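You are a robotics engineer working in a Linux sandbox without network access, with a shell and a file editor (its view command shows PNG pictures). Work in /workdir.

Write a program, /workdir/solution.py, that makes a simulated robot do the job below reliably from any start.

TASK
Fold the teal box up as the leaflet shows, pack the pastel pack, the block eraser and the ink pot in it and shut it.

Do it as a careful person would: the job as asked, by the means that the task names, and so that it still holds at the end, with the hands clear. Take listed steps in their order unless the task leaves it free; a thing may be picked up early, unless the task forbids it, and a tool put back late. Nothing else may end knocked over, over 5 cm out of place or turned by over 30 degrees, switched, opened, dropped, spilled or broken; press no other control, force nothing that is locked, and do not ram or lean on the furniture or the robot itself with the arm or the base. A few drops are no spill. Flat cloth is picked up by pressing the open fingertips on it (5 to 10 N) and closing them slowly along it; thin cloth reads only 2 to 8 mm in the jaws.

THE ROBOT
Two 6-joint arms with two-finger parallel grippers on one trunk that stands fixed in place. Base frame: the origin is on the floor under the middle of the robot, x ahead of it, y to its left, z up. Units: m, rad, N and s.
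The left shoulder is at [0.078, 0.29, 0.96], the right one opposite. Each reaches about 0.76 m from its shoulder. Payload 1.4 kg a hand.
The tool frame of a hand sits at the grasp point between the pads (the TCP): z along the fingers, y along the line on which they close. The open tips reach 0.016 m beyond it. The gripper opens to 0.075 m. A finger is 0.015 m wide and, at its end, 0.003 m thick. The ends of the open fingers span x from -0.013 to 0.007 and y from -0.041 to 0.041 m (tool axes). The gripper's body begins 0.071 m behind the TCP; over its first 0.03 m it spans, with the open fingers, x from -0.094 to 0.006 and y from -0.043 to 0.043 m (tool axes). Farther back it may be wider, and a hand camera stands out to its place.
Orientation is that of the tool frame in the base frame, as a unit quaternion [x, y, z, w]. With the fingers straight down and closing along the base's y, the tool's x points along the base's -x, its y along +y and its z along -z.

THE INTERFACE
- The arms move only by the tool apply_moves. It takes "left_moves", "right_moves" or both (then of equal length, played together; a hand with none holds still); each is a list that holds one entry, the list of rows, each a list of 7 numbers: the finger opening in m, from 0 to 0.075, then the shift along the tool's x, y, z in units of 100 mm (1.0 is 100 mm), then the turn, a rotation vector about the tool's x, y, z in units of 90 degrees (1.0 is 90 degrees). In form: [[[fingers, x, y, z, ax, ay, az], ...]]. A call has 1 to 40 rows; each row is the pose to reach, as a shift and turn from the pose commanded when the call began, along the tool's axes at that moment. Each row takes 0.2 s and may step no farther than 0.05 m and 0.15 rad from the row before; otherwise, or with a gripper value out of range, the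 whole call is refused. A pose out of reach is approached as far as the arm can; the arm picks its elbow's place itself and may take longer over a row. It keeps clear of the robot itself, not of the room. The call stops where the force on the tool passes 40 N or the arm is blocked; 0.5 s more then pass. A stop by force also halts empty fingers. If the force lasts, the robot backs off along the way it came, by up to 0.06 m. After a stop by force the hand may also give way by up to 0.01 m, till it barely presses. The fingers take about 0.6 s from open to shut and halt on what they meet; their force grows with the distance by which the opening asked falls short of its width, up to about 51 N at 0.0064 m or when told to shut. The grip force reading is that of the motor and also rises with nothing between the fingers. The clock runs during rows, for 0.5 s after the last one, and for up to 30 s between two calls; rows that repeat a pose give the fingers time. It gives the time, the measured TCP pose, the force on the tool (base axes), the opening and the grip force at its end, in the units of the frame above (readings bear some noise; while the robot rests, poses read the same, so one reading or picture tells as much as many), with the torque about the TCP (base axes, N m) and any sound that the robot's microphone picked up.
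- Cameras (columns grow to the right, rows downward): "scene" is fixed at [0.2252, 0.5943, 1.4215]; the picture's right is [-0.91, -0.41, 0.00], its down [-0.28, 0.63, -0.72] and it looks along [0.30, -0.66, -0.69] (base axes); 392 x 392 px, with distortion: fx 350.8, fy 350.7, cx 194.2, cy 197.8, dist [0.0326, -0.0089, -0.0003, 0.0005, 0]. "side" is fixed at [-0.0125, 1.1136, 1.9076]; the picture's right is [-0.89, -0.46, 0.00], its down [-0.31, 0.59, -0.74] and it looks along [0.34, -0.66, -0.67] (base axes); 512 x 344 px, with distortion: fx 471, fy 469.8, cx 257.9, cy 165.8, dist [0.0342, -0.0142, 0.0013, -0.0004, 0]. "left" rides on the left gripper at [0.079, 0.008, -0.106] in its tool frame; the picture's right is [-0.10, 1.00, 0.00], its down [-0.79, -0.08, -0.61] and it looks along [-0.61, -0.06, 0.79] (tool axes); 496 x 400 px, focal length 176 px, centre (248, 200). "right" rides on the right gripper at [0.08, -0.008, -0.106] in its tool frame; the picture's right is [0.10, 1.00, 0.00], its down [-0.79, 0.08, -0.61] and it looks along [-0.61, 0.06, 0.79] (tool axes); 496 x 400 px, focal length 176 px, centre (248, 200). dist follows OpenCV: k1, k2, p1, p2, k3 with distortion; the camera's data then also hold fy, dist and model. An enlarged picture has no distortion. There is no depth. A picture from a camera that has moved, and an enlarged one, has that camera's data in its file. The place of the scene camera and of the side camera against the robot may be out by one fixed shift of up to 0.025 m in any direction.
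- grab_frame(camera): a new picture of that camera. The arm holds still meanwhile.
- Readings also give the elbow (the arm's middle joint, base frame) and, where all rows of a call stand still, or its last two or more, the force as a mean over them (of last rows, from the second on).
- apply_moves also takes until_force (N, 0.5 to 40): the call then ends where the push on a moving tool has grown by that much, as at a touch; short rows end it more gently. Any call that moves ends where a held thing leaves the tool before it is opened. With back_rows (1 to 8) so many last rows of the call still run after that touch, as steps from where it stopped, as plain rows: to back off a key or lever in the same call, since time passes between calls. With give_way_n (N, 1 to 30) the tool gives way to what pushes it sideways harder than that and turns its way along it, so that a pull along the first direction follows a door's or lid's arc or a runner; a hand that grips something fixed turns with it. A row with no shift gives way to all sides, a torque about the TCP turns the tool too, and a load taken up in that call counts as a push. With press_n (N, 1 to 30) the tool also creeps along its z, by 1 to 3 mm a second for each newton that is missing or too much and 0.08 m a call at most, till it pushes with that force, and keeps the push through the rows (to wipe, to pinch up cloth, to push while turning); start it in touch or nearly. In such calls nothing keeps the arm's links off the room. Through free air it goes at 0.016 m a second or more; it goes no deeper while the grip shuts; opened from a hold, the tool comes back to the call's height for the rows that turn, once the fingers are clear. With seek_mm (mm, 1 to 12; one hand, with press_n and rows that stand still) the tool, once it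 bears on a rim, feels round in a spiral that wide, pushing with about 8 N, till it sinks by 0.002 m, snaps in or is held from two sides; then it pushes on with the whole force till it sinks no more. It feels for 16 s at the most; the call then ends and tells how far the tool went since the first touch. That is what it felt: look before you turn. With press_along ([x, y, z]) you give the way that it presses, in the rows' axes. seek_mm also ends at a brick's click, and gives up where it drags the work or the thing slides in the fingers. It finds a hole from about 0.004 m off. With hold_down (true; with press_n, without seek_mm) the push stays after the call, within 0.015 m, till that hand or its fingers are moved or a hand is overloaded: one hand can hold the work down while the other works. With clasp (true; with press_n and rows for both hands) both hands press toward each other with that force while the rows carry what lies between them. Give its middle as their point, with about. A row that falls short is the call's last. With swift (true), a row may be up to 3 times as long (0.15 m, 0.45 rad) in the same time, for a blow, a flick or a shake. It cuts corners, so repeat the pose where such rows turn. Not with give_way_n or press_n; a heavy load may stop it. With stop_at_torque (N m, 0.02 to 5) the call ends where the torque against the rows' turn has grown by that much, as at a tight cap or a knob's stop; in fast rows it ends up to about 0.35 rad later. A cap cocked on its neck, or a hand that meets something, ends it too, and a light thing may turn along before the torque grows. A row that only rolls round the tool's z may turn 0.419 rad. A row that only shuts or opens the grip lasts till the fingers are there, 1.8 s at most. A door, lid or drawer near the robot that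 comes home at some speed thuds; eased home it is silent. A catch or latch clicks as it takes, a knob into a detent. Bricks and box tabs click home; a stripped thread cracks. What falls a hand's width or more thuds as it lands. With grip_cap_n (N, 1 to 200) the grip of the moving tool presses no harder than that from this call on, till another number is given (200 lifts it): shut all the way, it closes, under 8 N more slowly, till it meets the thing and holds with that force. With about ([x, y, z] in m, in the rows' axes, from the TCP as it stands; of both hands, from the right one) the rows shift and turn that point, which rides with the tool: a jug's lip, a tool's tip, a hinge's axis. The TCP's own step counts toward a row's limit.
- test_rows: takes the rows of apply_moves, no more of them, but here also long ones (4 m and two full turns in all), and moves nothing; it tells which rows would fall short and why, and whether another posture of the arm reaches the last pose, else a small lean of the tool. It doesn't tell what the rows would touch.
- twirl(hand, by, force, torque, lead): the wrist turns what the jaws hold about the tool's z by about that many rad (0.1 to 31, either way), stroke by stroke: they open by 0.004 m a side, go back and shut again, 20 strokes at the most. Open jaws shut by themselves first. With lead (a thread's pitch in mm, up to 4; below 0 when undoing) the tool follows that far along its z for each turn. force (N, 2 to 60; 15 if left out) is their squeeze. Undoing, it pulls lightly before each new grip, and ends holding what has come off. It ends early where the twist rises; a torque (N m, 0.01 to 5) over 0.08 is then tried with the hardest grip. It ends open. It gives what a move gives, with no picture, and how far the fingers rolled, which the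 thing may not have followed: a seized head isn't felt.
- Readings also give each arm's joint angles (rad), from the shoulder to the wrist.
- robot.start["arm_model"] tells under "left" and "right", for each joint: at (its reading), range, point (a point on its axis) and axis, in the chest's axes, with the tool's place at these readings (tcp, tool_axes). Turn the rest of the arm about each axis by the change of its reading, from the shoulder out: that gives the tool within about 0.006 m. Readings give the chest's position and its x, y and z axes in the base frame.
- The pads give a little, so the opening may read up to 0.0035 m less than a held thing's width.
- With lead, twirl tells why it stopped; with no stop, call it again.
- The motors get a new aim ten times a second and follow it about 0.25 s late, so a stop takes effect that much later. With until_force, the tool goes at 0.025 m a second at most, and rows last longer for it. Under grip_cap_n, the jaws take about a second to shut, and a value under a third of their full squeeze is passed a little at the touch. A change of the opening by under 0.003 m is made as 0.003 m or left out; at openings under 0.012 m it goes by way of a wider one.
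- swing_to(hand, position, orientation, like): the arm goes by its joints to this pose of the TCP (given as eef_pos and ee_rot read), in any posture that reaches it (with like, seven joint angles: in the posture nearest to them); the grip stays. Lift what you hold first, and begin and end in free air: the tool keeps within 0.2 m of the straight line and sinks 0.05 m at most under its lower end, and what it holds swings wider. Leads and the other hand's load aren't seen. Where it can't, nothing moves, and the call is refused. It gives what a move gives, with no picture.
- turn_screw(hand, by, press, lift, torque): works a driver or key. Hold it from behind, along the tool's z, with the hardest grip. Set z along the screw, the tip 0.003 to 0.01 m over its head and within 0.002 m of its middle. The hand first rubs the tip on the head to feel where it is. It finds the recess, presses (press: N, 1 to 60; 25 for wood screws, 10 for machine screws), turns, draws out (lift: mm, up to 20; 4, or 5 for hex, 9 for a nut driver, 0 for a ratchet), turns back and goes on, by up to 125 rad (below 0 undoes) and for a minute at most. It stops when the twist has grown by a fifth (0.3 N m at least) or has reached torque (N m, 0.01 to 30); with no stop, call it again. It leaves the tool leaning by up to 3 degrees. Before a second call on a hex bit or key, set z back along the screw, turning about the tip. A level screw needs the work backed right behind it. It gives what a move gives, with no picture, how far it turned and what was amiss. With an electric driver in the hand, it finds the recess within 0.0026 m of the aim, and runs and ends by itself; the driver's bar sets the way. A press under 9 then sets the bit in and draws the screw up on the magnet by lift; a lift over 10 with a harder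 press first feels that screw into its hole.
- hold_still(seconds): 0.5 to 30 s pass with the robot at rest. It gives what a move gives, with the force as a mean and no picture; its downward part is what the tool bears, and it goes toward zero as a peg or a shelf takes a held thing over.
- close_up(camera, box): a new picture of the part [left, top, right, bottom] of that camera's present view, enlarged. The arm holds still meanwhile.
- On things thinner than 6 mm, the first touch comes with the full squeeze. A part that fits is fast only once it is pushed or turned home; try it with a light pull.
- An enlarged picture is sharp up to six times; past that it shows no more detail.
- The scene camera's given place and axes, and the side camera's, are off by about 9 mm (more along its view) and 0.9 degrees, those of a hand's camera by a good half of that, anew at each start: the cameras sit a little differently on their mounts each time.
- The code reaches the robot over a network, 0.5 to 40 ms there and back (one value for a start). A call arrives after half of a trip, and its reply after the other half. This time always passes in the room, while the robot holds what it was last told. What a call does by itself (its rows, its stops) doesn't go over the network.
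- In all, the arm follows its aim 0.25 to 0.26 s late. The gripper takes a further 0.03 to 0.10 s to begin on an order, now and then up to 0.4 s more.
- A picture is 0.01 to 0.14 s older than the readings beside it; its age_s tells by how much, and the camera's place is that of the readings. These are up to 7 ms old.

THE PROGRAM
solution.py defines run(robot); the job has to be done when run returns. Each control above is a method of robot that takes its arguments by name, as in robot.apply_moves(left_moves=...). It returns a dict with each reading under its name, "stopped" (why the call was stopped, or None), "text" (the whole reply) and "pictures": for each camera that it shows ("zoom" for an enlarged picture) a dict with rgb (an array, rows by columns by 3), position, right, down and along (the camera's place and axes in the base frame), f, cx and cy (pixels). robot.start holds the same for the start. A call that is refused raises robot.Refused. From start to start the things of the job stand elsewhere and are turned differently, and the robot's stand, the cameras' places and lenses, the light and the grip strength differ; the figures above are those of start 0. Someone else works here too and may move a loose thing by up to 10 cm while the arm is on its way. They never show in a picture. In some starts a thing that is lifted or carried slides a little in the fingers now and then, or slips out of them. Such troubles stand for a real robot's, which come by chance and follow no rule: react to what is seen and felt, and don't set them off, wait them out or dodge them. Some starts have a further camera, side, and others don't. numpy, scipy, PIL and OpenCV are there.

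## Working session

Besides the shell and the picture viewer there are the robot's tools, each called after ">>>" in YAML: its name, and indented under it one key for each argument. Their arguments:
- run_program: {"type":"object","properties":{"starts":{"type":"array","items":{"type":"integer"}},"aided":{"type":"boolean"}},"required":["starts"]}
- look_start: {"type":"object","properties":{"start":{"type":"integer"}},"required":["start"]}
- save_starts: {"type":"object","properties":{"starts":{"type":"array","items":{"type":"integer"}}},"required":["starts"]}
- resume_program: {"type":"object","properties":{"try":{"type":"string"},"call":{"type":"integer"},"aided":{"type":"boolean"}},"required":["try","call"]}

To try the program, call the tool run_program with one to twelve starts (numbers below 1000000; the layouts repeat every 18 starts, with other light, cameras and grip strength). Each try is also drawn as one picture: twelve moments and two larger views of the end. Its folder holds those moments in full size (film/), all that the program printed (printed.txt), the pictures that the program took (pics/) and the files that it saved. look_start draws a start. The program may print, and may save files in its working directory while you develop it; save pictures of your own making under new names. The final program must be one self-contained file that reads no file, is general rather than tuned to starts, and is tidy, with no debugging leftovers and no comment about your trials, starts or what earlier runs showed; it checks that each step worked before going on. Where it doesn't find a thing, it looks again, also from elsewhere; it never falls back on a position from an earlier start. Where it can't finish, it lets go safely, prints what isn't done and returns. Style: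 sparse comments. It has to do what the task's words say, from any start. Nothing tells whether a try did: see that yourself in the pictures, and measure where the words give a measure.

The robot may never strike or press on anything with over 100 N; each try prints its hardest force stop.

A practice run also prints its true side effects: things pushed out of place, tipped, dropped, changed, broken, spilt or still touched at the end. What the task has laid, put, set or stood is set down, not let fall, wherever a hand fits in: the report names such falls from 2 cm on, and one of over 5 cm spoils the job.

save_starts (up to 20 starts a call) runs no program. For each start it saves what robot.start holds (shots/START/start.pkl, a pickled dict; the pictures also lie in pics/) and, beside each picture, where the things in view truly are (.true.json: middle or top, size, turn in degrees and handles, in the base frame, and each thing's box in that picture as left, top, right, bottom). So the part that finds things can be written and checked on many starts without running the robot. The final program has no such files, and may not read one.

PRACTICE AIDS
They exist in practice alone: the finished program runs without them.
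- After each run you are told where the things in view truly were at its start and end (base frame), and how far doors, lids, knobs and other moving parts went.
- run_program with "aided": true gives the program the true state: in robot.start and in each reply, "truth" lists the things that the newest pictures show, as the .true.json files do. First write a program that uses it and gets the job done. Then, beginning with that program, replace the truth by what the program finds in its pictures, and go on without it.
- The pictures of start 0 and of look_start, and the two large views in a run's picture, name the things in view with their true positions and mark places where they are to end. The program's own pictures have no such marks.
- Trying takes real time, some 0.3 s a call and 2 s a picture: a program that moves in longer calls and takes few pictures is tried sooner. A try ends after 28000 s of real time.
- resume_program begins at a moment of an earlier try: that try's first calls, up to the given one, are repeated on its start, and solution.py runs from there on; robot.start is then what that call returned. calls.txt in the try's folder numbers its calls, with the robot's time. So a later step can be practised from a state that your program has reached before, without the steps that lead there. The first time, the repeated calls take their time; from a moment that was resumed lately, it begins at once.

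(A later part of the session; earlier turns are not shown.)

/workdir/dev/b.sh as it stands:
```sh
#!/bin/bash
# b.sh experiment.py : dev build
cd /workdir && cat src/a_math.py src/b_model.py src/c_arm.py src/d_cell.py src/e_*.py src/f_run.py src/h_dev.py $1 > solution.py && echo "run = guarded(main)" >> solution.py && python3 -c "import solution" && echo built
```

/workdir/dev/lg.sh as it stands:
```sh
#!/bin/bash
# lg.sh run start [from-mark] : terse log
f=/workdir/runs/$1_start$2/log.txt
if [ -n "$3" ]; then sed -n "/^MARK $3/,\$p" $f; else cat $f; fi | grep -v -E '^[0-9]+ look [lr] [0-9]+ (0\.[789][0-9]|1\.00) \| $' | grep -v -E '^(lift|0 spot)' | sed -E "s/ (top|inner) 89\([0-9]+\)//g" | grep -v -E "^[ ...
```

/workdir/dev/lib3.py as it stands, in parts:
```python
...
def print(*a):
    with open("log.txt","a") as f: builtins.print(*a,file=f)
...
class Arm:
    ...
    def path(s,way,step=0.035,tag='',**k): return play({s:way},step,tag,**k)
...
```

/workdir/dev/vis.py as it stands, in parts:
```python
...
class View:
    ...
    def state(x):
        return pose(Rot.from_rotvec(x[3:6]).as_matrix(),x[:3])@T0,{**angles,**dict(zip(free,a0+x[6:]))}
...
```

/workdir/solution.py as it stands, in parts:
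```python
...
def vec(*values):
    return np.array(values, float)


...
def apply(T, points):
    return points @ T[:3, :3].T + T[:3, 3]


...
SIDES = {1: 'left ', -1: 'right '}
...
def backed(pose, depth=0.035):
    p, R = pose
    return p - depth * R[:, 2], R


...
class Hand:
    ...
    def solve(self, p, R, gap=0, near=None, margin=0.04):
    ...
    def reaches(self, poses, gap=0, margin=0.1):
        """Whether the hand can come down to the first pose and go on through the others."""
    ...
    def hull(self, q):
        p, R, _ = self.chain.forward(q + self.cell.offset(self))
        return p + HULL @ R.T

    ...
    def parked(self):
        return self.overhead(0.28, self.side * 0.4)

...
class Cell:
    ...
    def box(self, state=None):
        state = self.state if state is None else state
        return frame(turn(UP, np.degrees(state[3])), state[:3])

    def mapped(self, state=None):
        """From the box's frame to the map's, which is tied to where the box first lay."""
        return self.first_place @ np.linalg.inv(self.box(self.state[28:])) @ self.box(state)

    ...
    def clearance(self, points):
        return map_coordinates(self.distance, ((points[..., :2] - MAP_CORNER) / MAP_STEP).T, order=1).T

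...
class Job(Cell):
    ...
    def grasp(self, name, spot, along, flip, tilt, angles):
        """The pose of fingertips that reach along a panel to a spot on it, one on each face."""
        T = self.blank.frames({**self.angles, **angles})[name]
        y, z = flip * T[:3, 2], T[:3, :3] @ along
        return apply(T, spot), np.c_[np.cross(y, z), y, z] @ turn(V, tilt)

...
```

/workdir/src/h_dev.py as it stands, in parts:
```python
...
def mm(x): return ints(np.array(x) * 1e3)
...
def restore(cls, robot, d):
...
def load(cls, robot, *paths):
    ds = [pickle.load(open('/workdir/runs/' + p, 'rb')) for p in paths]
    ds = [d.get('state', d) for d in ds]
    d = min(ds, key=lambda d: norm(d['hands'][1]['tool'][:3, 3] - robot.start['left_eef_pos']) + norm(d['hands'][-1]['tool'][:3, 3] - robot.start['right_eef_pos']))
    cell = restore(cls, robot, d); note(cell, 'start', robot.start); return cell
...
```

```bash
cd /workdir && cat src/d_cell.py src/f_run.py src/h_dev.py dev/m1.py dev/x11.py
```

```text
# ---------------------------------------------------------------- the work cell

LASTING = np.radians(vec(1.5, 2.5, 2.5, 3, 3, 3))
LOCAL = np.radians(vec(0.3, 0.5, 0.6, 1, 0.8, 0.8))
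MAP_CORNER, MAP_STEP, MAP_SIZE = vec(0.1, -0.45), 0.005, (160, 210)


class Cell:
    """Both arms and the box, with a running estimate of the box's place and of the arms' reading errors."""

    def __init__(self, robot):
        self.robot, self.blank = robot, Blank()
        self.angles, self.leeway, self.unsure, self.deepest = {}, {}, {}, {}
        self.clicks = self.setbacks = self.attempt = 0
        # State: box x, y, z, yaw; each arm's lasting and local joint errors; later the box's first place.
        self.state = np.r_[0.4, 0.1, 0.74, 0, np.zeros(24)]
        self.doubt = np.diag(np.r_[0.05, 0.05, 0.005, 0.1, LASTING, LOCAL, LASTING, LOCAL] ** 2)
        self.hands = {s: Hand(self, name.strip(), robot.start) for s, name in SIDES.items()}
        self.things = [Thing('pastel pack', (0.045, 0.075, 0.017), 'yellow', (0.005, -0.049)),
                       Thing('block eraser', (0.028, 0.05, 0.016), 'pink', (0.005, 0.003)),
                       Thing('ink pot', (0.032, 0.032, 0.031), 'red', (0, 0.056), cap=(0.0105, 0.0185))]

    def call(self, control, **arguments):
        try:
            reply = getattr(self.robot, control)(**arguments)
        except self.robot.Refused as refusal:
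            self.halt(str(refusal))
        for hand in self.hands.values():
            if hand.name + '_eef_pos' in reply:
                hand.read(reply)
        self.clicks += ''.join(re.findall('heard:.*', reply['text'])).count('click')
        note(self, control, reply)  #D
        return reply

    def halt(self, why):
        for hand in self.hands.values():
            hand.resume()
            hand.adrift = True
        raise Trouble(why)

    def box(self, state=None):
        state = self.state if state is None else state
        return frame(turn(UP, np.degrees(state[3])), state[:3])

    def mapped(self, state=None):
        """From the box's frame to the map's, which is tied to where the box first lay."""
        return self.first_place @ np.linalg.inv(self.box(self.state[28:])) @ self.box(state)

    def errors(self, hand):
        """Where in the state a hand's lasting and local errors are."""
        return np.arange(12).reshape(2, 6) + (4 if hand.side > 0 else 16)

    def offset(self, hand):
        return self.state[self.errors(hand)].sum(0)

    def unsettle(self, distance, degrees):
        """The box may have moved by about this much."""
        self.doubt[[0, 1, 3], [0, 1, 3]] += vec(distance, distance, np.radians(degrees)) ** 2

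    def anchor(self, hand, q):
        """Swings a hand to these joint angles, which also makes the commanded pose known."""
        p, R, _ = hand.chain.forward(q)
        self.call('swing_to', hand=hand.name, position=p.tolist(),
                  orientation=Rotation.from_matrix(R).as_quat().tolist(), like=np.insert(q, 2, 0).tolist())
        hand.resume()
        hand.sent, hand.told, hand.adrift = frame(R, p), q, False

    def height(self):
        return max(self.blank.cloud(self.angles)[:, 2].max(), 0.06)

    def play(self, ways, **options):
        """Leads the hands through their stops, together."""
        before = {hand: dict(vars(hand)) for hand in ways}
        commands = {hand: [] for hand in ways}
        try:
            for stops in itertools.zip_longest(*ways.values(), fillvalue={}):
                count = max(hand.rows_for(stop) for hand, stop in zip(ways, stops))
                for hand, stop in zip(ways, stops):
                    commands[hand] += hand.expand(stop, count)
        except Trouble:
            for hand in ways:
                vars(hand).update(before[hand])
            raise
        while any(commands.values()):
            splits = np.max([hand.strides(c) for hand, c in commands.items()], 0)
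            for hand, c in commands.items():
                commands[hand] = [np.r_[(a + (b - a) * (i + 1) / n)[:6], b[6]]
                                  for a, b, n in zip([np.r_[hand.told, 0]] + c, c, splits) for i in range(n)]
            moves = {hand.name + '_moves': hand.rows(c[:40]) for hand, c in commands.items()}
            reply, options = self.call('apply_moves', **moves, **options), {}
            slip = re.search(r'stopped in row (\d+).*held thing left', reply['text'])
            commands = {hand: c[int(slip[1]) - 1 if slip else 40:] for hand, c in commands.items()}
            if slip:
                # Card that plays between loose fingers stops the call, and both arms then lose their lead.
                count = max(map(len, commands.values()))
                for hand in self.hands.values():
                    hand.sent, hand.told, hand.adrift = hand.tool, hand.q, True
                    commands.setdefault(hand, [hand.command(hand.gap, hand.bias, hand.push)] * count)
            elif reply['stopped'] or 'out of reach' in reply['text']:
                self.halt('a move was cut short')

    def picture(self, camera):
        return View(self.call('grab_frame', camera=camera)['pictures'][camera])

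    def camera(self, hand, x=None):
        """From the box's frame to the hand camera's; x holds a box place and joint errors."""
        x = np.r_[self.state[:4], self.offset(hand)] if x is None else x
        p, R, _ = hand.chain.forward(hand.q + x[4:10])
        return np.linalg.inv(frame(R, p) @ hand.mount) @ self.box(x)

    def calibrate(self, hand):
        """Shifts the camera's mount so that the open fingertips lie where they show, against several backgrounds."""
        tips, views = np.array([[0.006, s * 0.0396, TIP] for s in SIDES]), []
        for x, y in (0.3, 0.16), (0.36, 0.1), (0.3, 0.05), (0.38, 0.03), (0.33, 0):
            self.anchor(hand, hand.overhead(x, hand.side * y))
            views.append(self.picture(hand.name))
        self.anchor(hand, hand.parked())

        def shown(shift):
            return views[0].pixel(apply(np.linalg.inv(hand.mount), tips - shift)).ravel()

        def sighted(guess):
            found = (view.fingertip(guess) for view in views)
            return np.median([tip for tip in found if tip is not None] or [guess], 0)

        goal, shift = np.ravel([sighted(guess) for guess in shown(ZERO).reshape(2, 2)]), ZERO
        log('tips', *(' '.join('-' if t is None else '%.1f,%.1f' % tuple(t - g) for t in (v.fingertip(g) for v in views)) + ' |' for g in shown(ZERO).reshape(2, 2)))  #D
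        for _ in range(3):
            J = np.array([shown(shift + d) - shown(shift) for d in np.eye(3) * 1e-4]).T / 1e-4
            shift = shift + np.linalg.lstsq(J, goal - shown(shift), rcond=None)[0]
        hand.mount = frame(np.eye(3), shift) @ hand.mount

    def match(self, hand, view, x, doubt, angles, free, reaches, hidden=()):
        """Fits box place, joint errors (x) and the free hinges (name: doubt) to the edges in a view."""
        start = np.r_[self.state[:4], self.offset(hand), [angles.get(k, 0) for k in free]]
        x, skip = np.r_[x, start[10:]], self.blank.branch(hidden)
        prior = np.diag(np.r_[np.zeros(10), [d ** -2.0 for d in free.values()]])
        prior[:10, :10] = np.linalg.inv(doubt)
        probes = np.diag(np.r_[np.full(10, 1e-5), np.full(len(free), 1e-2)])

        def model(x):
            return self.camera(hand, x), {**angles, **dict(zip(free, x[10:]))}

        def misses(x):
            T, folds = model(x)
            P = np.einsum('nij,nj->ni', (T @ self.blank.stack(folds))[owner, :3], local)
            return ((view.pixel(P) - goal) * way).sum(1)

        for reach in reaches:
            owner, local, P, across = self.blank.outline(*model(x), view.focal)
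            at, way, off, usable, found = view.edges(P, across, reach)
            usable, found = usable & ~skip[owner], found & ~skip[owner]
            owner, local, way = owner[found], np.c_[local[found], np.ones(found.sum())], way[found]
            goal, blur = at[found] + off[found, None] * way, max(0.7, reach / 4)
            for _ in range(3):
                miss = misses(x)
                J = np.array([(misses(x + d) - miss) / d.sum() for d in probes]).T
                weight = 0.3 / (blur * (1 + (miss / blur) ** 2)) ** 2
                information = J.T @ (J * weight[:, None]) + prior
                x = x - np.linalg.solve(information, J.T @ (weight * miss) + prior @ (x - start))
        hits = int((abs(misses(x)) < 1.5).sum())
        return dict(x=x[:10], angles=model(x)[1], doubt=np.linalg.inv(information), free=list(free), hits=hits,
                    share=hits / max(usable.sum(), 1))

    def agreement(self, hand, view, x, angles):
        _, _, P, across = self.blank.outline(self.camera(hand, x), angles, view.focal)
        _, _, off, usable, found = view.edges(P, across, 3)
        return (found * np.exp(-(off / 2) ** 2) - 0.35 * usable).sum()

    def fit(self, hand, view, wide=False):
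        """The best reading of a view, with the unsure hinges anywhere between their bounds."""
        lasting, local = self.errors(hand)
        posture = np.r_[hand.q * [1, 1, 1, 1, 1, 0.5], hand.push / 15]
        kept = np.exp(-0.02 - norm(posture - hand.looked_from) / 0.8)
        self.state[local] *= kept
        self.doubt[local] *= kept
        self.doubt[:, local] *= kept
        self.doubt[local, local] += (1 - kept ** 2) * LOCAL ** 2
        hand.looked_from = posture
        pick = np.eye(len(self.state))[np.r_[0:4, lasting]]
        pick[range(4, 10), local] = 1
        doubt, ranges = pick @ self.doubt @ pick.T, self.unsure
        angles = {**self.angles, **{k: np.clip(self.angles.get(k, 0), *r) for k, r in ranges.items()}}
        folded = {k: d for k, d in self.leeway.items() if k not in ranges}
        best = self.match(hand, view, pick @ self.state, doubt, angles, folded, (12, 8, 5, 3), ranges)
        step, yaws = (0.025, (0, 0.12, -0.12, 0.25, -0.25)) if wide else (0.01, (0,))
        for yaw, way in itertools.product(yaws, (ZERO, U, -U, V, -V)):
            if best['share'] > 0.85 and best['hits'] > 100:
                break
            x = pick @ self.state + np.r_[step * way, yaw, np.zeros(6)]
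            other = self.match(hand, view, x, doubt, angles, folded, (24, 14, 8, 5, 3), ranges)
            best = max(best, other, key=lambda f: f['hits'])
        pairs = [(self.blank.parent[k], k) for k in ranges if self.blank.parent[k] in ranges and len(ranges) < 4]
        for names in pairs + [(k,) for k in ranges] * min(len(ranges), 2):
            scans = (np.linspace(*ranges[k], int(np.ptp(ranges[k]) / (1 + 2 * len(names))) + 2) for k in names)
            options = ({**best['angles'], **dict(zip(names, a))} for a in itertools.product(*scans))
            best['angles'] = max(options, key=lambda a: (
                self.agreement(hand, view, best['x'], a) - 0.04 * sum(abs(a[k] - angles[k]) for k in names)))
        if ranges:
            best = self.match(hand, view, best['x'], doubt, best['angles'],
                              {**folded, **dict.fromkeys(ranges, 8)}, (5, 3, 3))
        return dict(best, pick=pick, before=doubt)

    def accept(self, fit):
        pick, before = fit['pick'], fit['before']
        gain = self.doubt @ pick.T @ np.linalg.inv(before)
        self.state = self.state + gain @ (fit['x'] - pick @ self.state)
        self.doubt = self.doubt - gain @ (before - fit['doubt'][:10, :10]) @ gain.T
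        self.doubt = (self.doubt + self.doubt.T) / 2
        self.angles, self.unsure = fit['angles'], {}
        self.leeway.update(zip(fit['free'], np.hypot(np.diag(fit['doubt'])[10:] ** 0.5, 1.5).clip(2, 8)))

    def expect(self, name, angle, low, high):
        """A hinge is about to move; the next look reads it anew."""
        self.angles[name], self.unsure[name] = angle, (low, high)

    def look(self, hand):
        view = self.picture(hand.name)
        seen(self, hand, view)  #D
        fit = self.fit(hand, view)
        if fit['share'] < 0.7:
            doubt = self.doubt.copy()
            self.unsettle(0.03, 10)
            moved = self.fit(hand, view, wide=True)
            fit, self.doubt = (moved, self.doubt) if moved['hits'] > 1.15 * fit['hits'] else (fit, doubt)
        report(self, hand, view, fit)  #D
        if fit['hits'] < 40 or fit['share'] < 0.52:
            raise Trouble('the box is not seen where it should be')
        self.accept(fit)

    def peek(self, hand, held=None):
        """A look that counts only if it shows the box well; some hinges may be held at other angles meanwhile."""
        view, before = self.picture(hand.name), (self.angles, self.unsure)
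        if held:
            self.angles, self.unsure = {**self.angles, **held}, {}
        seen(self, hand, view)  #D
        fit = self.fit(hand, view)
        report(self, hand, view, fit)  #D
        if fit['hits'] > 60 and fit['share'] > 0.66:
            self.accept(fit)
        if held:
            self.angles, self.unsure = before
        return view, fit['share']

    def search(self, hand, view):
        """Seeks the box all over the table."""
        T = self.camera(hand) @ np.linalg.inv(self.box())
        votes = np.pad(np.where(view.teal > 0.3, 1, -1) * ~view.blocked, 1)
        places = lattice(np.arange(0.2, 0.65, 0.015), np.arange(-0.2, 0.4, 0.015), [self.state[2]])
        points, guesses = self.blank.surface(self.angles), []
        for yaw in range(-180, 180, 6):
            at = view.pixel(apply(T, places)[:, None] + points @ (T[:3, :3] @ turn(UP, yaw)).T)
            col, row = np.clip(at + 1.5, 0, np.array(votes.shape[::-1]) - 1).astype(int).T
            score = votes[row, col].sum(0)
            guesses.append((score.max(), *places[score.argmax(), :2], yaw))
        best, fits, before = max(guesses), [], self.state[:4].copy()
        reverse = max(g for g in guesses if abs(wrap(g[3] - best[3])) > 120)
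        self.unsettle(0.05, 8)
        for x, y, yaw in (*before[:2], np.degrees(before[3])), best[1:], reverse[1:]:
            self.state[[0, 1, 3]] = x, y, np.radians(yaw)
            fits.append((self.fit(hand, view), self.state[:4].copy()))
        # The folded tray looks much the same from either end.
        odds = 0.15 * (self.angles.get('front', 0) > 60)
        fit, place = max(fits, key=lambda f: f[0]['hits'] * (1 + odds * np.cos(f[1][3] - before[3])))
        good = fit['hits'] > 90 and fit['share'] > 0.65
        self.state[:4] = place if good else before
        if good:
            self.accept(fit)
        report(self, hand, view, fit)  #D
        return good

    def spot(self, hand, view, thing, least=0.45):
        """Whether a view shows the thing; its pose is noted then, in the box's frame once it lies within."""
        if thing.packed and thing.screened(view, self.camera(hand)):
            return True
        T, level = self.camera(hand) @ np.linalg.inv(self.mapped()), self.mapped()[2, 3]
        match, pose = thing.seek(view, T, level)
        if match and thing.upset and pose[2, 2] > 0.95:
            under = [other.size[2] for other in self.things if other is not thing and other.packed and other.tumbles
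                     and other.gap(self.mapped() @ other.pose, thing.top(pose)).min() < -0.005]
            match, pose = thing.seek(view, T, level + max(under)) if under else (match, pose)
        spotted(self, hand, view, thing, match, pose)  #D
        if match < least or match < least + 0.25 and self.clearance(pose[None, :3, 3])[0] < 0:
            return False
        held = np.linalg.inv(self.mapped()) @ pose
        thing.packed = (abs(apply(held, thing.corners)) < (0.066, 0.104, 1)).all()
        thing.pose, thing.stowed = held if thing.packed else pose, thing.packed and thing.fits(held, 0.006)
        return True

    def lies(self, thing):
        """Its pose in the box's frame."""
        return thing.pose if thing.packed else np.linalg.inv(self.mapped()) @ thing.pose

    def chart(self, views):
        """Maps the table's front edge and each place's distance from the big things round the flat blank."""
        twin = np.r_[0:28, 0:4]
        self.state, self.doubt, self.first_place = self.state[twin], self.doubt[np.ix_(twin, twin)], self.box()
        places = lattice(*map(range, MAP_SIZE), [0]) * MAP_STEP + np.r_[MAP_CORNER, self.state[2]]
        places, wood = apply(np.linalg.inv(self.box()), places).reshape(*MAP_SIZE, 3), 0
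        for hand, view in views.items():
            at = view.pixel(apply(self.camera(hand), places)).astype('f4')
            wood = wood | cv2.remap(view.colour['wood'].astype('u1'), at, None, cv2.INTER_NEAREST)
        wood = cv2.morphologyEx(wood, cv2.MORPH_OPEN, np.ones((3, 3)))
        card = np.any([inside(places[..., :2], polygon) for polygon in self.blank.polygon.values()], 0)
        free = wood | cv2.dilate(card.astype('u1'), np.ones((5, 5)))
        lane = abs(np.arange(MAP_SIZE[1]) * MAP_STEP + MAP_CORNER[1] - 0.11) < 0.25
        starts = wood.argmax(0)[lane & wood.any(0) & (wood.argmax(0) == free.argmax(0))]
        row = int(np.mean(np.percentile(starts, (15, 70)))) if len(starts) else 30
        free[:row + 5] = 1
        taken = cv2.morphologyEx(1 - free, cv2.MORPH_OPEN, np.ones((13, 13)))
        self.distance = np.subtract(*(cv2.distanceTransform(a, cv2.DIST_L2, 5) for a in (1 - taken, taken))) * MAP_STEP
        # Seen from before it, the table's front face passes for a strip of its top.
        edge, eye = MAP_CORNER[0] + row * MAP_STEP, (self.box() @ np.linalg.inv(self.camera(hand)))[0, 3]
        self.edge = edge + 0.005 + 0.2 * max(0, edge - eye)

    def clearance(self, points):
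        return map_coordinates(self.distance, ((points[..., :2] - MAP_CORNER) / MAP_STEP).T, order=1).T

    def room(self, points, tall=0, but=None):
        """How far each of these places on the map is from other things; from the big ones by tall less."""
        room = self.clearance(points) - tall
        for thing in self.things:
            if thing.pose is not None and not thing.packed and thing is not but:
                room = np.minimum(room, thing.gap(thing.pose, points))
        return room


def run(robot):
    job, steps = Job(robot), []
    try:
        job.begin()
        steps = list(job.steps())
        while steps:
            job.achieve(*steps[0])
            mark(job, '%02d' % (16 - len(steps)))  #D
            steps.pop(0)
        print('The box is folded, packed and shut.')
    except (Trouble, ValueError) as trouble:
        left = ', '.join(dict.fromkeys(step[0] for step in steps))
        print(f'Stopped: {trouble}. Not done: {left or "all of the job"}.')
    finally:
        for _ in range(3):
            with suppress(Trouble):
                job.let_go()
import pickle, time
whole = run
np.set_printoptions(precision=3, suppress=True, linewidth=200)
class D: n = 0; ang = {}; said = {}; things = {}; box = None; t = 0; keep = True; red = 0.55; verbose = False; drop = lambda *a: None; trial = lambda part: {'side': (10, 11), 'wing': (15, 12), 'flap': (0, 18)}[part]
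def log(*a):
    with open('log.txt', 'a') as f: print(*a, file=f)
NAMES = {'front wall': 'front', 'wall top': 'top', 'inner wall': 'inner', 'back wall': 'back', 'lid flap': 'flap', 'left lid wing': 'left wing', 'right lid wing': 'right wing'}
def short(k): return ''.join(w[0] for w in k.split()).upper() if ' ' in k else k
def ints(x): return ','.join('%d' % round(v) for v in x)
def mm(x): return ints(np.array(x) * 1e3)
KNOWN = ('t:', 'left_', 'right_', 'chest', 'left joints', 'right joints', 'truth', 'stops so')
def note(cell, control, r):
    D.n += control != 'start'; D.t = r.get('t', D.t)
    for t in r.get('truth', []):
        n = t['name']; D.things[n] = t
        if n == 'folded red t-shirt' and t['centre'][2] > 0.762: D.things['shirt'] = t
        if n == 'teal box': D.box = t
        elif 'now' in t: D.ang[NAMES.get(n[9:], n[9:])] = t['now']
    if control in ('apply_moves', 'hold_still', 'swing_to'):
        for l in r['text'].split('\n'):
            if l.strip() and not l.startswith(KNOWN): log('   >>', D.n, l[:220])
def changes():
    out = []
    if D.box:
        b = (*D.box['centre'][:2], wrap(D.box['yaw'] + 90), D.box['tilt'])
        o = D.said.get('box')
        if o is None or (abs(np.subtract(b, o)) > [0.0015, 0.0015, 0.5, 0.5]).any(): out.append('box %.3f %.3f %.0f t%.0f' % b); D.said['box'] = b
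    for k in 'shirt', 'pastel pack', 'block eraser', 'ink pot':
        if k in D.things:
            b = (*D.things[k]['centre'][:2], D.things[k]['yaw']); o = D.said.get(k)
            if o is None or (abs(np.subtract(b, o)) > [0.004, 0.004, 3]).any():
                D.said[k] = b
                if o is not None and (k == 'shirt' or D.ang.get('flap', 0) < 30): out.append('MOVED %s %s,%d' % (k.split()[-1], mm(np.subtract(b, o)[:2]), b[2] - o[2]))
    for k, a in D.ang.items():
        if abs(a - D.said.get(k, 0)) > 1: out.append('%s %.0f' % (short(k), a)); D.said[k] = a
    return ' '.join(out)
def say(tag, *hands):
    log(D.n, tag, ' '.join('%s@%s e%s f%s g%.0f' % (h.name[0], mm(h.at), mm(h.at - h.goal[0]), ints(h.feel()), h.opening * 1e3) for h in hands), '|', changes())
def seen(cell, hand, view):
    if D.keep: pickle.dump(dict(state=snapshot(cell), hand=hand.side, rgb=view.rgb, f=view.focal, c=view.centre, truth=dict(D.ang)), open('look_%03d.pkl' % D.n, 'wb'))
def overlay(cell, hand, view, fit, k=2):
    im = cv2.resize(view.rgb[..., ::-1].copy(), None, fx=k, fy=k, interpolation=cv2.INTER_CUBIC)
    _, _, P, W = cell.blank.outline(cell.camera(hand, fit['x']), fit['angles'], view.focal); u, n, off, usable, found = view.edges(P, W, 3)
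    for p, a, b, o in zip(u, usable, found, off):
        if abs(p).max() < 2000: cv2.circle(im, tuple(np.round(((p + 0.5) * k - 0.5) * 16).astype(int).tolist()), 20, (0, 255, 255) if b and abs(o) < 1.5 else (0, 0, 255) if a else (255, 0, 255), -1, cv2.LINE_AA, 4)
    return im
def report(cell, hand, view, fit, *more):
    cv2.imwrite('fit_%03d.jpg' % D.n, overlay(cell, hand, view, fit))
    bad = ['%s %.0f(%.0f)' % (short(k), a, D.ang.get(k, np.nan)) for k, a in fit['angles'].items() if not abs(a - D.ang.get(k, -99)) < 2.5]
    log(D.n, 'look', hand.name[0], fit['hits'], '%.2f' % fit['share'], *bad, *more, '|', changes())
def truly(thing):
    t = D.things.get(thing.name)
    if not t or not D.box: return None
    a = D.box['yaw'] + 90
    return np.r_[(turn(UP, -a) @ (np.array(t['centre']) - D.box['centre']))[:2], t['yaw'] - a, t['centre'][2] - 0.74, t.get('tilt', 0)]
def spotted(cell, hand, view, thing, match, pose):
    out = ''
    if pose is not None:
        T = np.linalg.inv(cell.mapped()) @ pose; t = truly(thing)
        T[:3, 3] = apply(T, thing.corners.mean(0)); out = mm(T[:2, 3]) + ',%.0f' % bearing(*T[:2, 0]) + (' z%.0f tilt %.0f' % (1e3 * T[2, 3], np.degrees(np.arccos(T[2, 2]))) if thing.upset else '')
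        if t is not None: out += ' err %s,%.0f' % (mm(T[:2, 3] - t[:2]), wrap(bearing(*T[:2, 0]) - t[2], 90 if thing.name == 'ink pot' else 180)) + (' TILT %.0f z%.0f' % (t[4], 1e3 * t[3]) if t[4] > 3 or thing.upset else '')
    if D.keep: pickle.dump(dict(state=snapshot(cell), hand=hand.side, rgb=view.rgb, f=view.focal, c=view.centre, truth=truly(thing), name=thing.name), open('spot_%03d%s.pkl' % (D.n, '_' + thing.name[0] if thing.upset else ''), 'wb'))
    log(D.n, 'spot', hand.name[0], thing.name.split()[1], '%.2f' % match, out)
def snapshot(cell):
    return dict(cell={k: v for k, v in vars(cell).items() if k not in ('robot', 'hands', 'blank', 'things')}, things=[(t.pose, t.packed, t.stowed, t.upset) for t in cell.things], hands={s: {k: v for k, v in vars(h).items() if k != 'cell'} | {'chain': vars(h.chain)} for s, h in cell.hands.items()}, D=dict(n=D.n, ang=D.ang))
def mark(cell, tag):
    pickle.dump(snapshot(cell), open('state_%s.pkl' % tag, 'wb')); log('MARK', tag, D.n, 't%.0f' % D.t, {short(k): round(v) for k, v in D.ang.items() if abs(v) > 1})
def restore(cls, robot, d):
    cell = cls(type('R', (), dict(start=pickle.load(open('/workdir/shots/0/start.pkl', 'rb'))))); vars(cell).update(d['cell']); cell.robot, cell.hands = robot, {}
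    for t, p in zip(cell.things, d.get('things', [])): t.pose, t.packed, t.stowed, t.upset = (*p, False, False)[:4]
    for s, v in d['hands'].items():
        h = cell.hands[s] = Hand.__new__(Hand); vars(h).update(v); h.cell = cell; h.chain = Chain.__new__(Chain); vars(h.chain).update(v['chain'])
    for h in cell.hands.values(): h.looked_from = np.resize(np.r_[h.looked_from, ZERO], 9)
    if len(cell.state) == 28 and hasattr(cell, 'edge'): w = np.r_[0:28, 0:4]; cell.state, cell.doubt, cell.first_place = cell.state[w], cell.doubt[np.ix_(w, w)], cell.box()
    D.n = d['D']['n']; D.ang = dict(d['D']['ang'])
    return cell
def load(cls, robot, *paths):
    ds = [pickle.load(open('/workdir/runs/' + p, 'rb')) for p in paths]
    ds = [d.get('state', d) for d in ds]
    d = min(ds, key=lambda d: norm(d['hands'][1]['tool'][:3, 3] - robot.start['left_eef_pos']) + norm(d['hands'][-1]['tool'][:3, 3] - robot.start['right_eef_pos']))
    cell = restore(cls, robot, d); note(cell, 'start', robot.start); return cell
def guarded(main):
    def run(robot):
        try: main(robot)
        except Trouble as e: log('TROUBLE', e, D.n, changes())
        except Exception:
            import traceback; log(traceback.format_exc()[-900:])
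    return run
def feel(self):
    J = self.place(self.q, self.opening)[2]
    return np.linalg.lstsq((J[:3] / STIFFNESS / JOLT).T, (self.told - self.q - self.way * FRICTION) / JOLT, rcond=None)[0]
Hand.feel = feel
def main(robot):
    try: whole(robot)
    finally:
        r = robot.hold_still(seconds=3); note(None, 'hold_still', r); log('MARK end', D.n, 't%.0f' % D.t, {short(k): round(v) for k, v in D.ang.items() if abs(v) > 1})
def main(robot):
    j = load(Job, robot, '075_start108/state_a.pkl')
    j.achieve("shut", lambda: j.closure() > 176, j.shut)
    j.let_go(); j.call('hold_still', seconds=10); mark(j, 'end'); log(j.closure())
```

```bash
cd /workdir && cat tmp/k3.py; dev/lg.sh 079 138 02 | cut -c1-200 | head -70; ls runs | tail -5
```

```text
import sys, pickle, glob, os; sys.path.insert(0, '/workdir')
import solution as S
from solution import *
S.say = lambda *a: None; S.log = lambda *a: None
for d in sorted(glob.glob('/workdir/runs/07[89]_start*')):
    n = int(d.split('start')[1])
    if 126 <= n <= 131 and n != 130: pass
    out = '%d L%d' % (n, n % 18)
    for mark_, s, e in ('03', -1, -1), ('04', 1, 1), ('05', 1, -1):
        j = restore(Job, None, pickle.load(open(d + '/state_%s.pkl' % mark_, 'rb')))
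        if mark_ == '03': out += ' at ' + mm(j.state[:2])
        a, ga = j.choose_place(0.365, 0.11, 0, -0.03)
        b, gb = j.choose_place(0.365, 0.11, 0, -0.03, lattice([e * 0.06], [s * 0.14], [0]))
        out += ' | %s %.3f -> %s %.3f' % (mm(a[:2]), ga, mm(b[:2]), gb) if max(ga, gb) > 0.015 else ' | -'
    print(out)
MARK 02 133 t219 {'LBE': -1, 'RBE': -1, 'LS': 80, 'RS': 80, 'RFE': -1, 'top': 1, 'LFE': -1}
136 look l 201 0.95 RS 84(80) | inner 1
137 hold l@-13,48,-1 e-3,3,-4 f0,0,-18 g0 | 
plan right back ear 0,150 (80, 1, 0)
142 rolled r@38,-90,23 e3,0,-1 f-1,0,1 g4 | RBE 145 RS 77
146 look r 279 0.74 | RBE 85 RS 78
MARK 03 146 t250 {'LBE': -1, 'RBE': 85, 'LS': 80, 'RS': 78, 'RFE': -1, 'top': 1, 'LFE': -1, 'inner': 1}
plan right front ear 40,125 (80, -1, -24)
   >> 150 right hand out of reach, approached as far as the arm can: row 1 (row 1: the arm would meet the robot's body; short by 0.004 m and 0.017 rad)
150 !! fold in the right front ear: a move was cut short  | RS 92 RFE 7
158 look l 319 0.87 RS 83(80) | box 0.327 0.116 -1 t0 RS 80 RFE 1
162 look l 192 0.85 RS 84(80) | 
163 hold l@-11,47,0 e-1,2,-3 f0,0,-19 g0 | 
plan right front ear 0,55 (80, 1, 0)
169 rolled r@-80,-76,29 e2,0,0 f0,0,0 g4 | RS 82 RFE 52
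173 look r 179 0.89 LS 83(80) | RS 80 RFE 26
plan right front ear 46,125 (80, -1, -24)
176 look r 192 0.74 LS 83(80) | 
179 rolled r@-48,-83,25 e-5,-1,-3 f1,0,1 g5 | RS 81 RFE 123
183 look r 215 0.75 LS 85(80) RFE 74(66) | RS 79 RFE 66
plan right front ear 74,150 (80, -1, 0)
186 look r 238 0.79 LS 86(80) RFE 74(66) | 
189 rolled r@-34,-88,25 e1,3,-1 f0,0,1 g4 | RS 78 RFE 145
193 look r 245 0.85 LS 85(80) RFE 88(84) | RS 76 RFE 84
MARK 04 193 t357 {'LBE': -1, 'RBE': 85, 'LS': 80, 'RS': 76, 'RFE': 84, 'top': 1, 'LFE': -1, 'inner': 1}
198 look r 195 0.87 LS 83(80) | 
199 hold r@-14,-49,-3 e-4,-4,-6 f0,-1,-18 g0 | 
plan left back ear 0,125 (80, -1, 0)
208 rolled l@46,83,10 e3,2,-16 f-1,0,2 g4 | MOVED shirt -6,-8,0 LBE 121 LS 78
212 look l 251 0.64 LBE 68(65) | LBE 65 LS 79
plan left back ear 88,150 (80, 1, 0)
218 rolled l@28,86,27 e-1,-2,0 f0,0,-1 g4 | box 0.328 0.116 -2 t0 LBE 146 LS 78 LFE 2
222 look l 187 0.83 | LBE 86
MARK 05 222 t427 {'LBE': 86, 'RBE': 85, 'LS': 78, 'RS': 76, 'RFE': 84, 'top': 1, 'LFE': 2, 'inner': 1}
plan left front ear 0,100 (80, -1, 0)
225 look l 176 0.79 LS 81(78) | 
228 rolled l@-55,72,28 e-1,2,-2 f1,-1,0 g4 | MOVED shirt -23,29,19 LS 86 LFE 99
232 look l 253 0.87 RS 82(76) | LS 80 LFE 52
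plan left front ear 72,150 (80, 1, 0)
   >> 233 left hand out of reach, approached as far as the arm can: row 12 (row 12: the arm would meet the robot's body; short by 0.001 m and 0.07 rad)
233 !! fold in the left front ear: a move was cut short  | 
246 hold r@-13,-49,-3 e-3,-4,-6 f0,0,-18 g0 | 
plan left front ear 73,150 (80, 1, 0)
255 rolled l@-37,89,25 e-2,-2,-1 f1,1,2 g5 | box 0.327 0.115 -1 t0 LS 78 LFE 144
259 look l 298 0.84 LBE 89(86) LFE 87(84) | LS 76 LFE 84
MARK 06 259 t512 {'LBE': 86, 'RBE': 85, 'LS': 76, 'RS': 76, 'RFE': 84, 'top': 1, 'LFE': 84, 'inner': 1}
plan rock (-1, 8) 62.0 0.09
273 rocked r@30,-100,58 e-5,6,0 f1,-1,1 g2 | box 0.385 0.122 -1 t60 RS 74 front 58
277 look r 235 0.81 | box 0.330 0.116 -2 t0 RS 76 front 30
283 clamp r@14,-98,21 e2,4,0 f0,2,-14 g2 | box 0.331 0.118 -2 t0 RS 90
plan front -8
   >> 284 left hand out of reach, approached as far as the arm can: row 16 (row 16: the arm would meet the robot's body; short by 0.003 m and 0.0 rad)
284 !! roll in the front wall: a move was cut short  | 
292 look l 342 0.83 | RS 81
298 clamp r@12,-100,19 e0,2,-2 f0,2,-15 g2 | box 0.332 0.120 -3 t0 RS 90 RFE 86
plan front -12
307 look l 271 0.78 | front 48
plan front -12
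318 low l@-42,57,13 e-1,-3,1 f1,0,-3 g28 | box 0.330 0.124 -1 t0 LS 89 front 88 RFE 89 top 88 LFE 89 inner 64
319 pinch l@-56,57,13 e0,-3,5 f1,0,-7 g8 | box 0.332 0.124 -2 t0 front 90 top 68 inner 112
323 look r 74 0.69 top 72(69) inner 108(111) | 
328 press r@-64,-74,43 e-3,-4,-5 f0,-6,-7 g0 l@-56,57,12 e0,-3,4 f1,0,-10 g9 | top 71 inner 110
329 again r@-64,-75,43 e-3,-5,-5 f0,-6,-6 g0 l@-57,58,11 e-1,-2,3 f1,0,-7 g8 | RS 88 top 72 inner 108
336 press r@-67,-74,45 e-2,-4,-3 f0,-6,-5 g0 l@-57,58,11 e-1,-2,3 f1,0,-7 g8 | 
   >> 337 heard: click, click
337 again r@-67,-77,44 e-2,-7,-4 f0,-6,-5 g0 l@-59,59,9 e-3,0,0 f0,0,-4 g8 | box 0.330 0.122 -2 t0 top 81 inner 99
341 look l 256 0.88 LBE 89(86) | top 80
MARK 07 341 t671 {'LBE': 86, 'RBE': 85, 'LS': 89, 'RS': 89, 'front': 89, 'RFE': 90, 'top': 80, 'LFE': 90, 'inner': 99}
berth 312,90 -6.0 gain 0.062
348 carried l@1,75,30 e2,2,1 f0,-1,-1 g2 | box 0.321 0.098 -5 t1
079_start140
079_start141
079_start142
079_start143
080_start144
```

View /workdir/runs/079_start138/film.png

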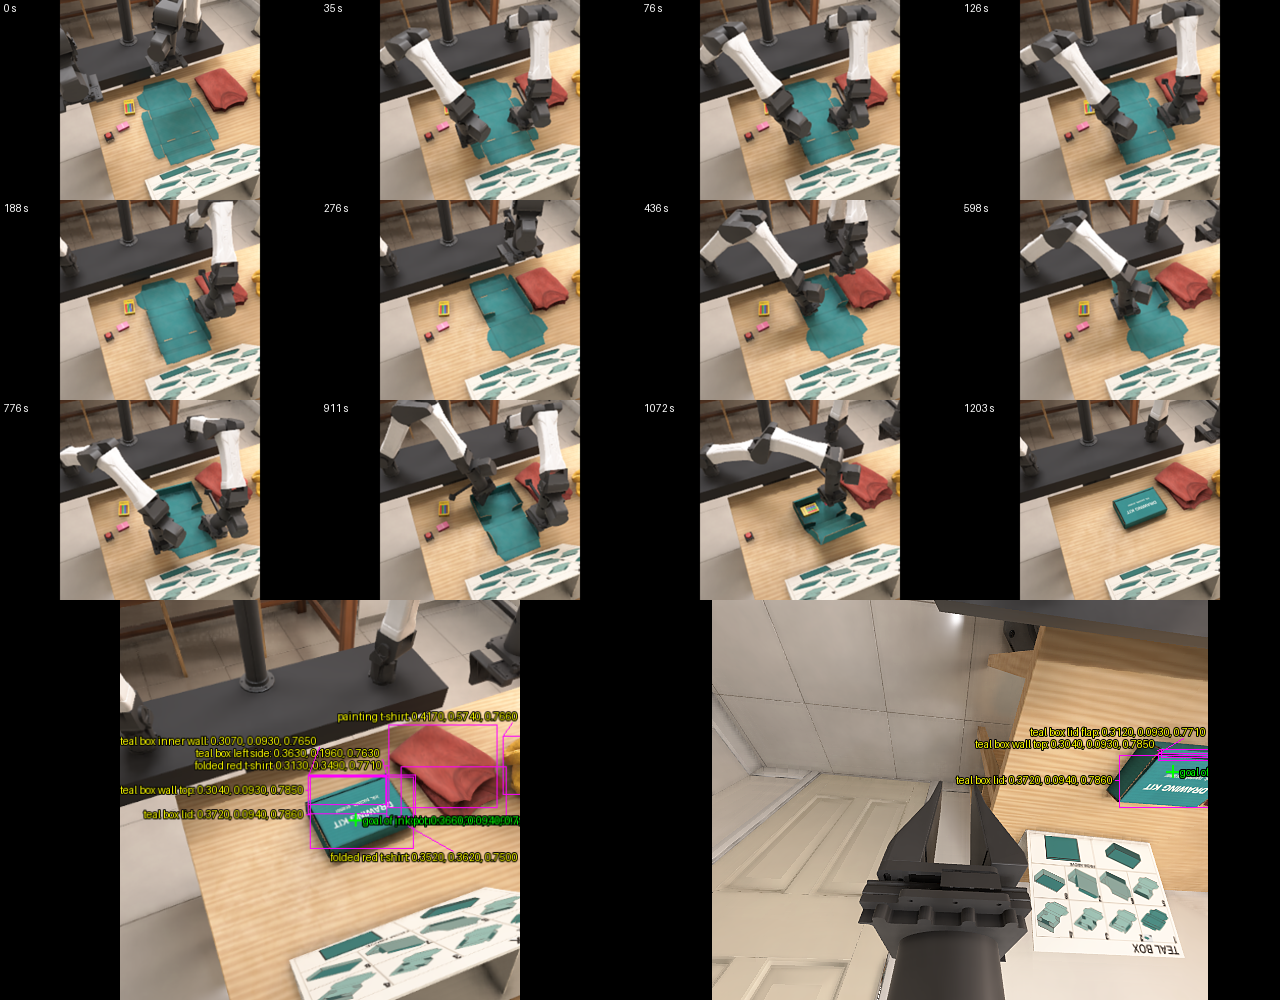

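```bash
cd /workdir && dev/b.sh dev/m1.py && cp solution.py tmp/devsol.py && cp tmp/final_080.py solution.py && cat > tmp/k4.py <<'E'
import sys, pickle, glob, os; sys.path.insert(0, '/workdir/tmp')
import devsol as S
from devsol import *
S.say = lambda *a: None; S.log = lambda *a: None
def low(j, hand, poses):
    q, out = None, []
    for p, R in poses:
        q = hand.solve(p, R, 0, q, 0.14)
        P = apply(j.mapped() @ np.linalg.inv(j.box()), hand.hull(q))
        over = j.clearance(P) < 0.01
        out.append(min(P[over, 2] - j.mapped()[2, 3], default=0.2))
    return min(out)
for d in sys.argv[1:]:
  for mark_, s, e in ('04', 1, 1), ('05', 1, -1):
    self = restore(Job, None, pickle.load(open('/workdir/runs/' + d + '/state_%s.pkl' % mark_, 'rb')))
    side, name = SIDES[s] + 'side', SIDES[s] + ('front ear' if e < 0 else 'back ear')
    worker = self.hands[s]; worker.finger = 0
    self.hands[-1].aim = self.hands[-1].parked()
    for now in 0, 27, 50:
        def pose(angle, slope, flip, tilt):
            depth = 0.126 - 0.004 * (angle - now) / 150
            spot = vec(e * (0.09 if flip * s * e < 0 else 0.097), s * depth, 0)
            return self.grasp(name, spot, -s * V, flip, tilt, {side: slope, name: angle})
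        def start(course, way):
            return pose(now, self.angles[side], *way[1:])[0], pose(course[0], *way)[1]
        out = []
        for last, tilt in itertools.product((150, 125, 100, 75, 55), (0, -12, 12, -24, 24)):
            for lead, flip in itertools.product((0, 20, 40), SIDES):
                course, way = np.linspace(now + lead, last, 7), (80, flip, tilt)
                poses = [backed(start(course, way)), start(course, way)] + [pose(a, *way) for a in course]
                if last >= min(now * 1.8 + 15, 150) and worker.reaches(poses, margin=0.14):
                    out.append('%d-%d f%d t%d z%d' % (now + lead, last, flip, tilt, 1e3 * low(self, worker, poses)))
        print(d, name, now, mm(self.state[:2]), '|', '; '.join(out[:9]))
E
python3 tmp/k4.py 079_start138 079_start132; for s in 078_start120 079_start138 079_start132; do grep -h "MOVED shirt" runs/$s/log.txt | cut -c1-140; echo; done
```

```text
built
079_start138 left back ear 0 320,109 | 0-125 f-1 t0 z77; 20-125 f-1 t0 z78; 40-125 f-1 t0 z79; 0-125 f-1 t12 z77; 20-125 f-1 t12 z78; 40-125 f-1 t12 z80; 0-100 f-1 t0 z77; 20-100 f-1 t0 z78; 40-100 f-1 t0 z79
079_start138 left back ear 27 320,109 | 27-125 f-1 t0 z79; 47-125 f-1 t0 z80; 67-125 f-1 t0 z115; 27-125 f-1 t12 z80; 47-125 f-1 t12 z136; 67-125 f-1 t12 z136; 47-125 f-1 t24 z144; 67-125 f-1 t24 z144; 27-100 f-1 t0 z79
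079_start138 left back ear 50 320,109 | 90-150 f1 t0 z70; 90-150 f1 t-12 z90; 90-150 f1 t12 z47; 90-150 f1 t-24 z107; 70-150 f1 t24 z22; 90-150 f1 t24 z23; 50-125 f-1 t0 z83; 70-125 f-1 t0 z116; 90-125 f1 t0 z70
079_start138 left front ear 0 322,114 | 0-100 f-1 t0 z70; 20-100 f-1 t0 z70; 40-100 f-1 t0 z68; 0-100 f-1 t12 z47; 20-100 f-1 t12 z47; 40-100 f-1 t12 z46; 0-100 f-1 t24 z23; 20-100 f-1 t24 z23; 40-100 f-1 t24 z22
079_start138 left front ear 27 322,114 | 67-150 f1 t-12 z73; 67-125 f1 t-12 z77; 27-100 f-1 t0 z71; 47-100 f-1 t0 z70; 67-100 f-1 t0 z69; 67-100 f1 t-12 z90; 27-100 f-1 t12 z48; 47-100 f-1 t12 z48; 67-100 f-1 t12 z46
079_start138 left front ear 50 322,114 | 70-150 f1 t0 z78; 90-150 f1 t0 z78; 70-150 f1 t-12 z74; 90-150 f1 t-12 z74; 90-150 f1 t12 z79; 90-150 f1 t24 z101; 70-125 f1 t0 z107; 90-125 f1 t0 z107; 70-125 f1 t-12 z77
079_start132 left back ear 0 359,88 | 0-125 f-1 t0 z77; 20-125 f-1 t0 z102; 40-125 f-1 t0 z104; 0-125 f-1 t-12 z75; 20-125 f-1 t-12 z74; 40-125 f-1 t-12 z74; 0-125 f-1 t12 z77; 20-125 f-1 t12 z103; 40-125 f-1 t12 z135
079_start132 left back ear 27 359,88 | 27-125 f-1 t0 z117; 47-125 f-1 t0 z116; 67-125 f-1 t0 z116; 27-125 f-1 t-12 z90; 47-125 f-1 t-12 z90; 67-125 f-1 t-12 z90; 27-125 f-1 t12 z138; 47-125 f-1 t12 z138; 67-125 f-1 t12 z138
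079_start132 left back ear 50 359,88 | 90-150 f1 t0 z70; 90-150 f1 t-12 z90; 90-150 f1 t12 z47; 90-150 f1 t24 z23; 50-125 f-1 t0 z117; 70-125 f-1 t0 z117; 90-125 f1 t0 z70; 90-125 f-1 t0 z117; 50-125 f-1 t-12 z91
079_start132 left front ear 0 363,88 | 0-100 f-1 t12 z47; 20-100 f-1 t12 z47; 40-100 f-1 t12 z46; 0-100 f-1 t24 z23; 20-100 f-1 t24 z23; 40-100 f-1 t24 z22; 0-75 f-1 t0 z70; 20-75 f-1 t0 z70; 40-75 f-1 t0 z68
079_start132 left front ear 27 363,88 | 47-150 f1 t0 z116; 67-150 f1 t0 z117; 67-150 f1 t-12 z90; 67-150 f1 t12 z138; 67-150 f1 t-24 z61; 67-150 f1 t24 z154; 47-125 f1 t0 z116; 67-125 f1 t0 z116; 67-125 f1 t-12 z90
079_start132 left front ear 50 363,88 | 50-150 f1 t0 z117; 70-150 f1 t0 z117; 90-150 f1 t0 z117; 70-150 f1 t-12 z91; 90-150 f1 t-12 z91; 50-150 f1 t12 z139; 70-150 f1 t12 z139; 90-150 f1 t12 z139; 70-150 f1 t-24 z62
118 carried l@62,-151,27 e2,0,-2 f0,-1,2 g2 | box 0.419 0.111 -158 t0 MOVED shirt -3,4,2
211 rolled l@46,81,15 e2,0,-11 f1,0,-4 g4 | MOVED shirt 5,4,-3 LBE 121 LS 79
236 rolled l@-55,69,27 e-1,-1,-2 f3,-2,-6 g5 | MOVED shirt -3,8,10 LS 92 LFE 94
325 carried l@-15,79,26 e-2,1,-1 f0,0,0 g2 | box 0.317 0.100 -5 t0 MOVED shirt 0,6,-4

131 carried l@11,-123,34 e1,-1,3 f0,0,-1 g2 | box 0.326 0.117 0 t2 MOVED shirt -3,8,1 MOVED pack -1,-25,-5 LS 97 front 2 top 1
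208 rolled l@46,83,10 e3,2,-16 f-1,0,2 g4 | MOVED shirt -6,-8,0 LBE 121 LS 78
228 rolled l@-55,72,28 e-1,2,-2 f1,-1,0 g4 | MOVED shirt -23,29,19 LS 86 LFE 99

205 look l 224 0.83 | MOVED shirt 0,6,-1
256 carried l@-73,45,25 e2,1,-2 f0,0,0 g2 | box 0.318 0.058 -1 t0 MOVED shirt 0,4,0
```

```bash
cd /workdir && python3 - <<'E'
import json,glob
for s in (12,6):
    f=sorted(glob.glob(f'shots/{s}/**/*scene*.true.json',recursive=True))[0]
    d=json.load(open(f))
    d=d if isinstance(d,list) else d.get('things',d)
    for t in d:
        if 'shirt' in t['name']: print(s,{k:v for k,v in t.items() if k not in('box',)})
E
ls runs/079_start138/ | tr '\n' ' ' | cut -c1-1500; ls runs/079_start138/film
```

```text
12 {'name': 'folded red t-shirt', 'centre': [0.345, 0.32, 0.771], 'size': [0.189, 0.229, 0.021], 'yaw': -89.0, 'tilt': 0, 'foot_top_z': [0.761, 0.782]}
6 {'name': 'folded red t-shirt', 'centre': [0.395, 0.32, 0.771], 'size': [0.189, 0.229, 0.021], 'yaw': -89.0, 'tilt': 0, 'foot_top_z': [0.761, 0.782]}
calls.txt film film.png fit_027.jpg fit_032.jpg fit_038.jpg fit_049.jpg fit_053.jpg fit_066.jpg fit_071.jpg fit_080.jpg fit_083.jpg fit_087.jpg fit_099.jpg fit_103.jpg fit_114.jpg fit_119.jpg fit_124.jpg fit_128.jpg fit_133.jpg fit_136.jpg fit_140.jpg fit_146.jpg fit_148.jpg fit_158.jpg fit_162.jpg fit_167.jpg fit_173.jpg fit_176.jpg fit_183.jpg fit_186.jpg fit_193.jpg fit_198.jpg fit_203.jpg fit_212.jpg fit_215.jpg fit_222.jpg fit_225.jpg fit_232.jpg fit_241.jpg fit_245.jpg fit_251.jpg fit_259.jpg fit_268.jpg fit_277.jpg fit_281.jpg fit_292.jpg fit_296.jpg fit_301.jpg fit_307.jpg fit_309.jpg fit_323.jpg fit_332.jpg fit_341.jpg fit_344.jpg fit_350.jpg fit_356.jpg fit_360.jpg fit_370.jpg fit_374.jpg fit_388.jpg fit_393.jpg fit_397.jpg fit_407.jpg fit_411.jpg fit_416.jpg fit_420.jpg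 fit_426.jpg fit_437.jpg fit_440.jpg fit_453.jpg fit_457.jpg fit_461.jpg fit_469.jpg fit_473.jpg fit_485.jpg fit_489.jpg fit_494.jpg fit_499.jpg fit_502.jpg fit_508.jpg fit_515.jpg fit_518.jpg fit_525.jpg fit_534.jpg fit_538.jpg fit_545.jpg fit_554.jpg fit_559.jpg fit_585.jpg log.txt look_032.pkl look_038.pkl look_049.pkl look_053.pkl look_066.pkl look_071.pkl look_080.pkl look_083.pkl look_087.pkl look_099.pkl look_103.pkl look_114.pkl look_119.pkl look_124.pkl look_128.pkl look_133.pkl look_136.pkl look_140.pkl look_146.pkl look_148.pkl look_162.pkl look_167.pkl look_173.pkl look_176.pkl look_183.pkl look_186.pkl look_193.pkl look_198.pkl look_203.pkl look_212.pkl look_215.pkl look_222.pkl look_225
00_0s.png
01_35s.png
02_76s.png
03_126s.png
04_188s.png
05_276s.png
06_436s.png
07_598s.png
08_776s.png
09_911s.png
10_1072s.png
11_1203s.png
```

```bash
cd /workdir/runs/079_start138 && python3 -c "
import cv2,numpy as np
ims=[cv2.resize(cv2.imread(f),(496,400)) for f in ('fit_222.jpg','fit_225.jpg','fit_232.jpg')]
a=cv2.imread('film/06_436s.png'); a=cv2.resize(a,(496,400))
cv2.imwrite('/workdir/tmp/v.png',np.vstack([np.hstack(ims[:2]),np.hstack([ims[2],a])]))"; sed -n 222,232p calls.txt | cut -c1-200
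```

```text
222 427.0 s grab_frame
223 435.6 s apply_moves
224 436.3 s apply_moves
225 436.3 s grab_frame
226 438.7 s apply_moves
227 439.6 s apply_moves
228 444.9 s apply_moves
229 446.4 s hold_still
230 448.1 s apply_moves
231 449.9 s apply_moves
232 449.9 s grab_frame
```

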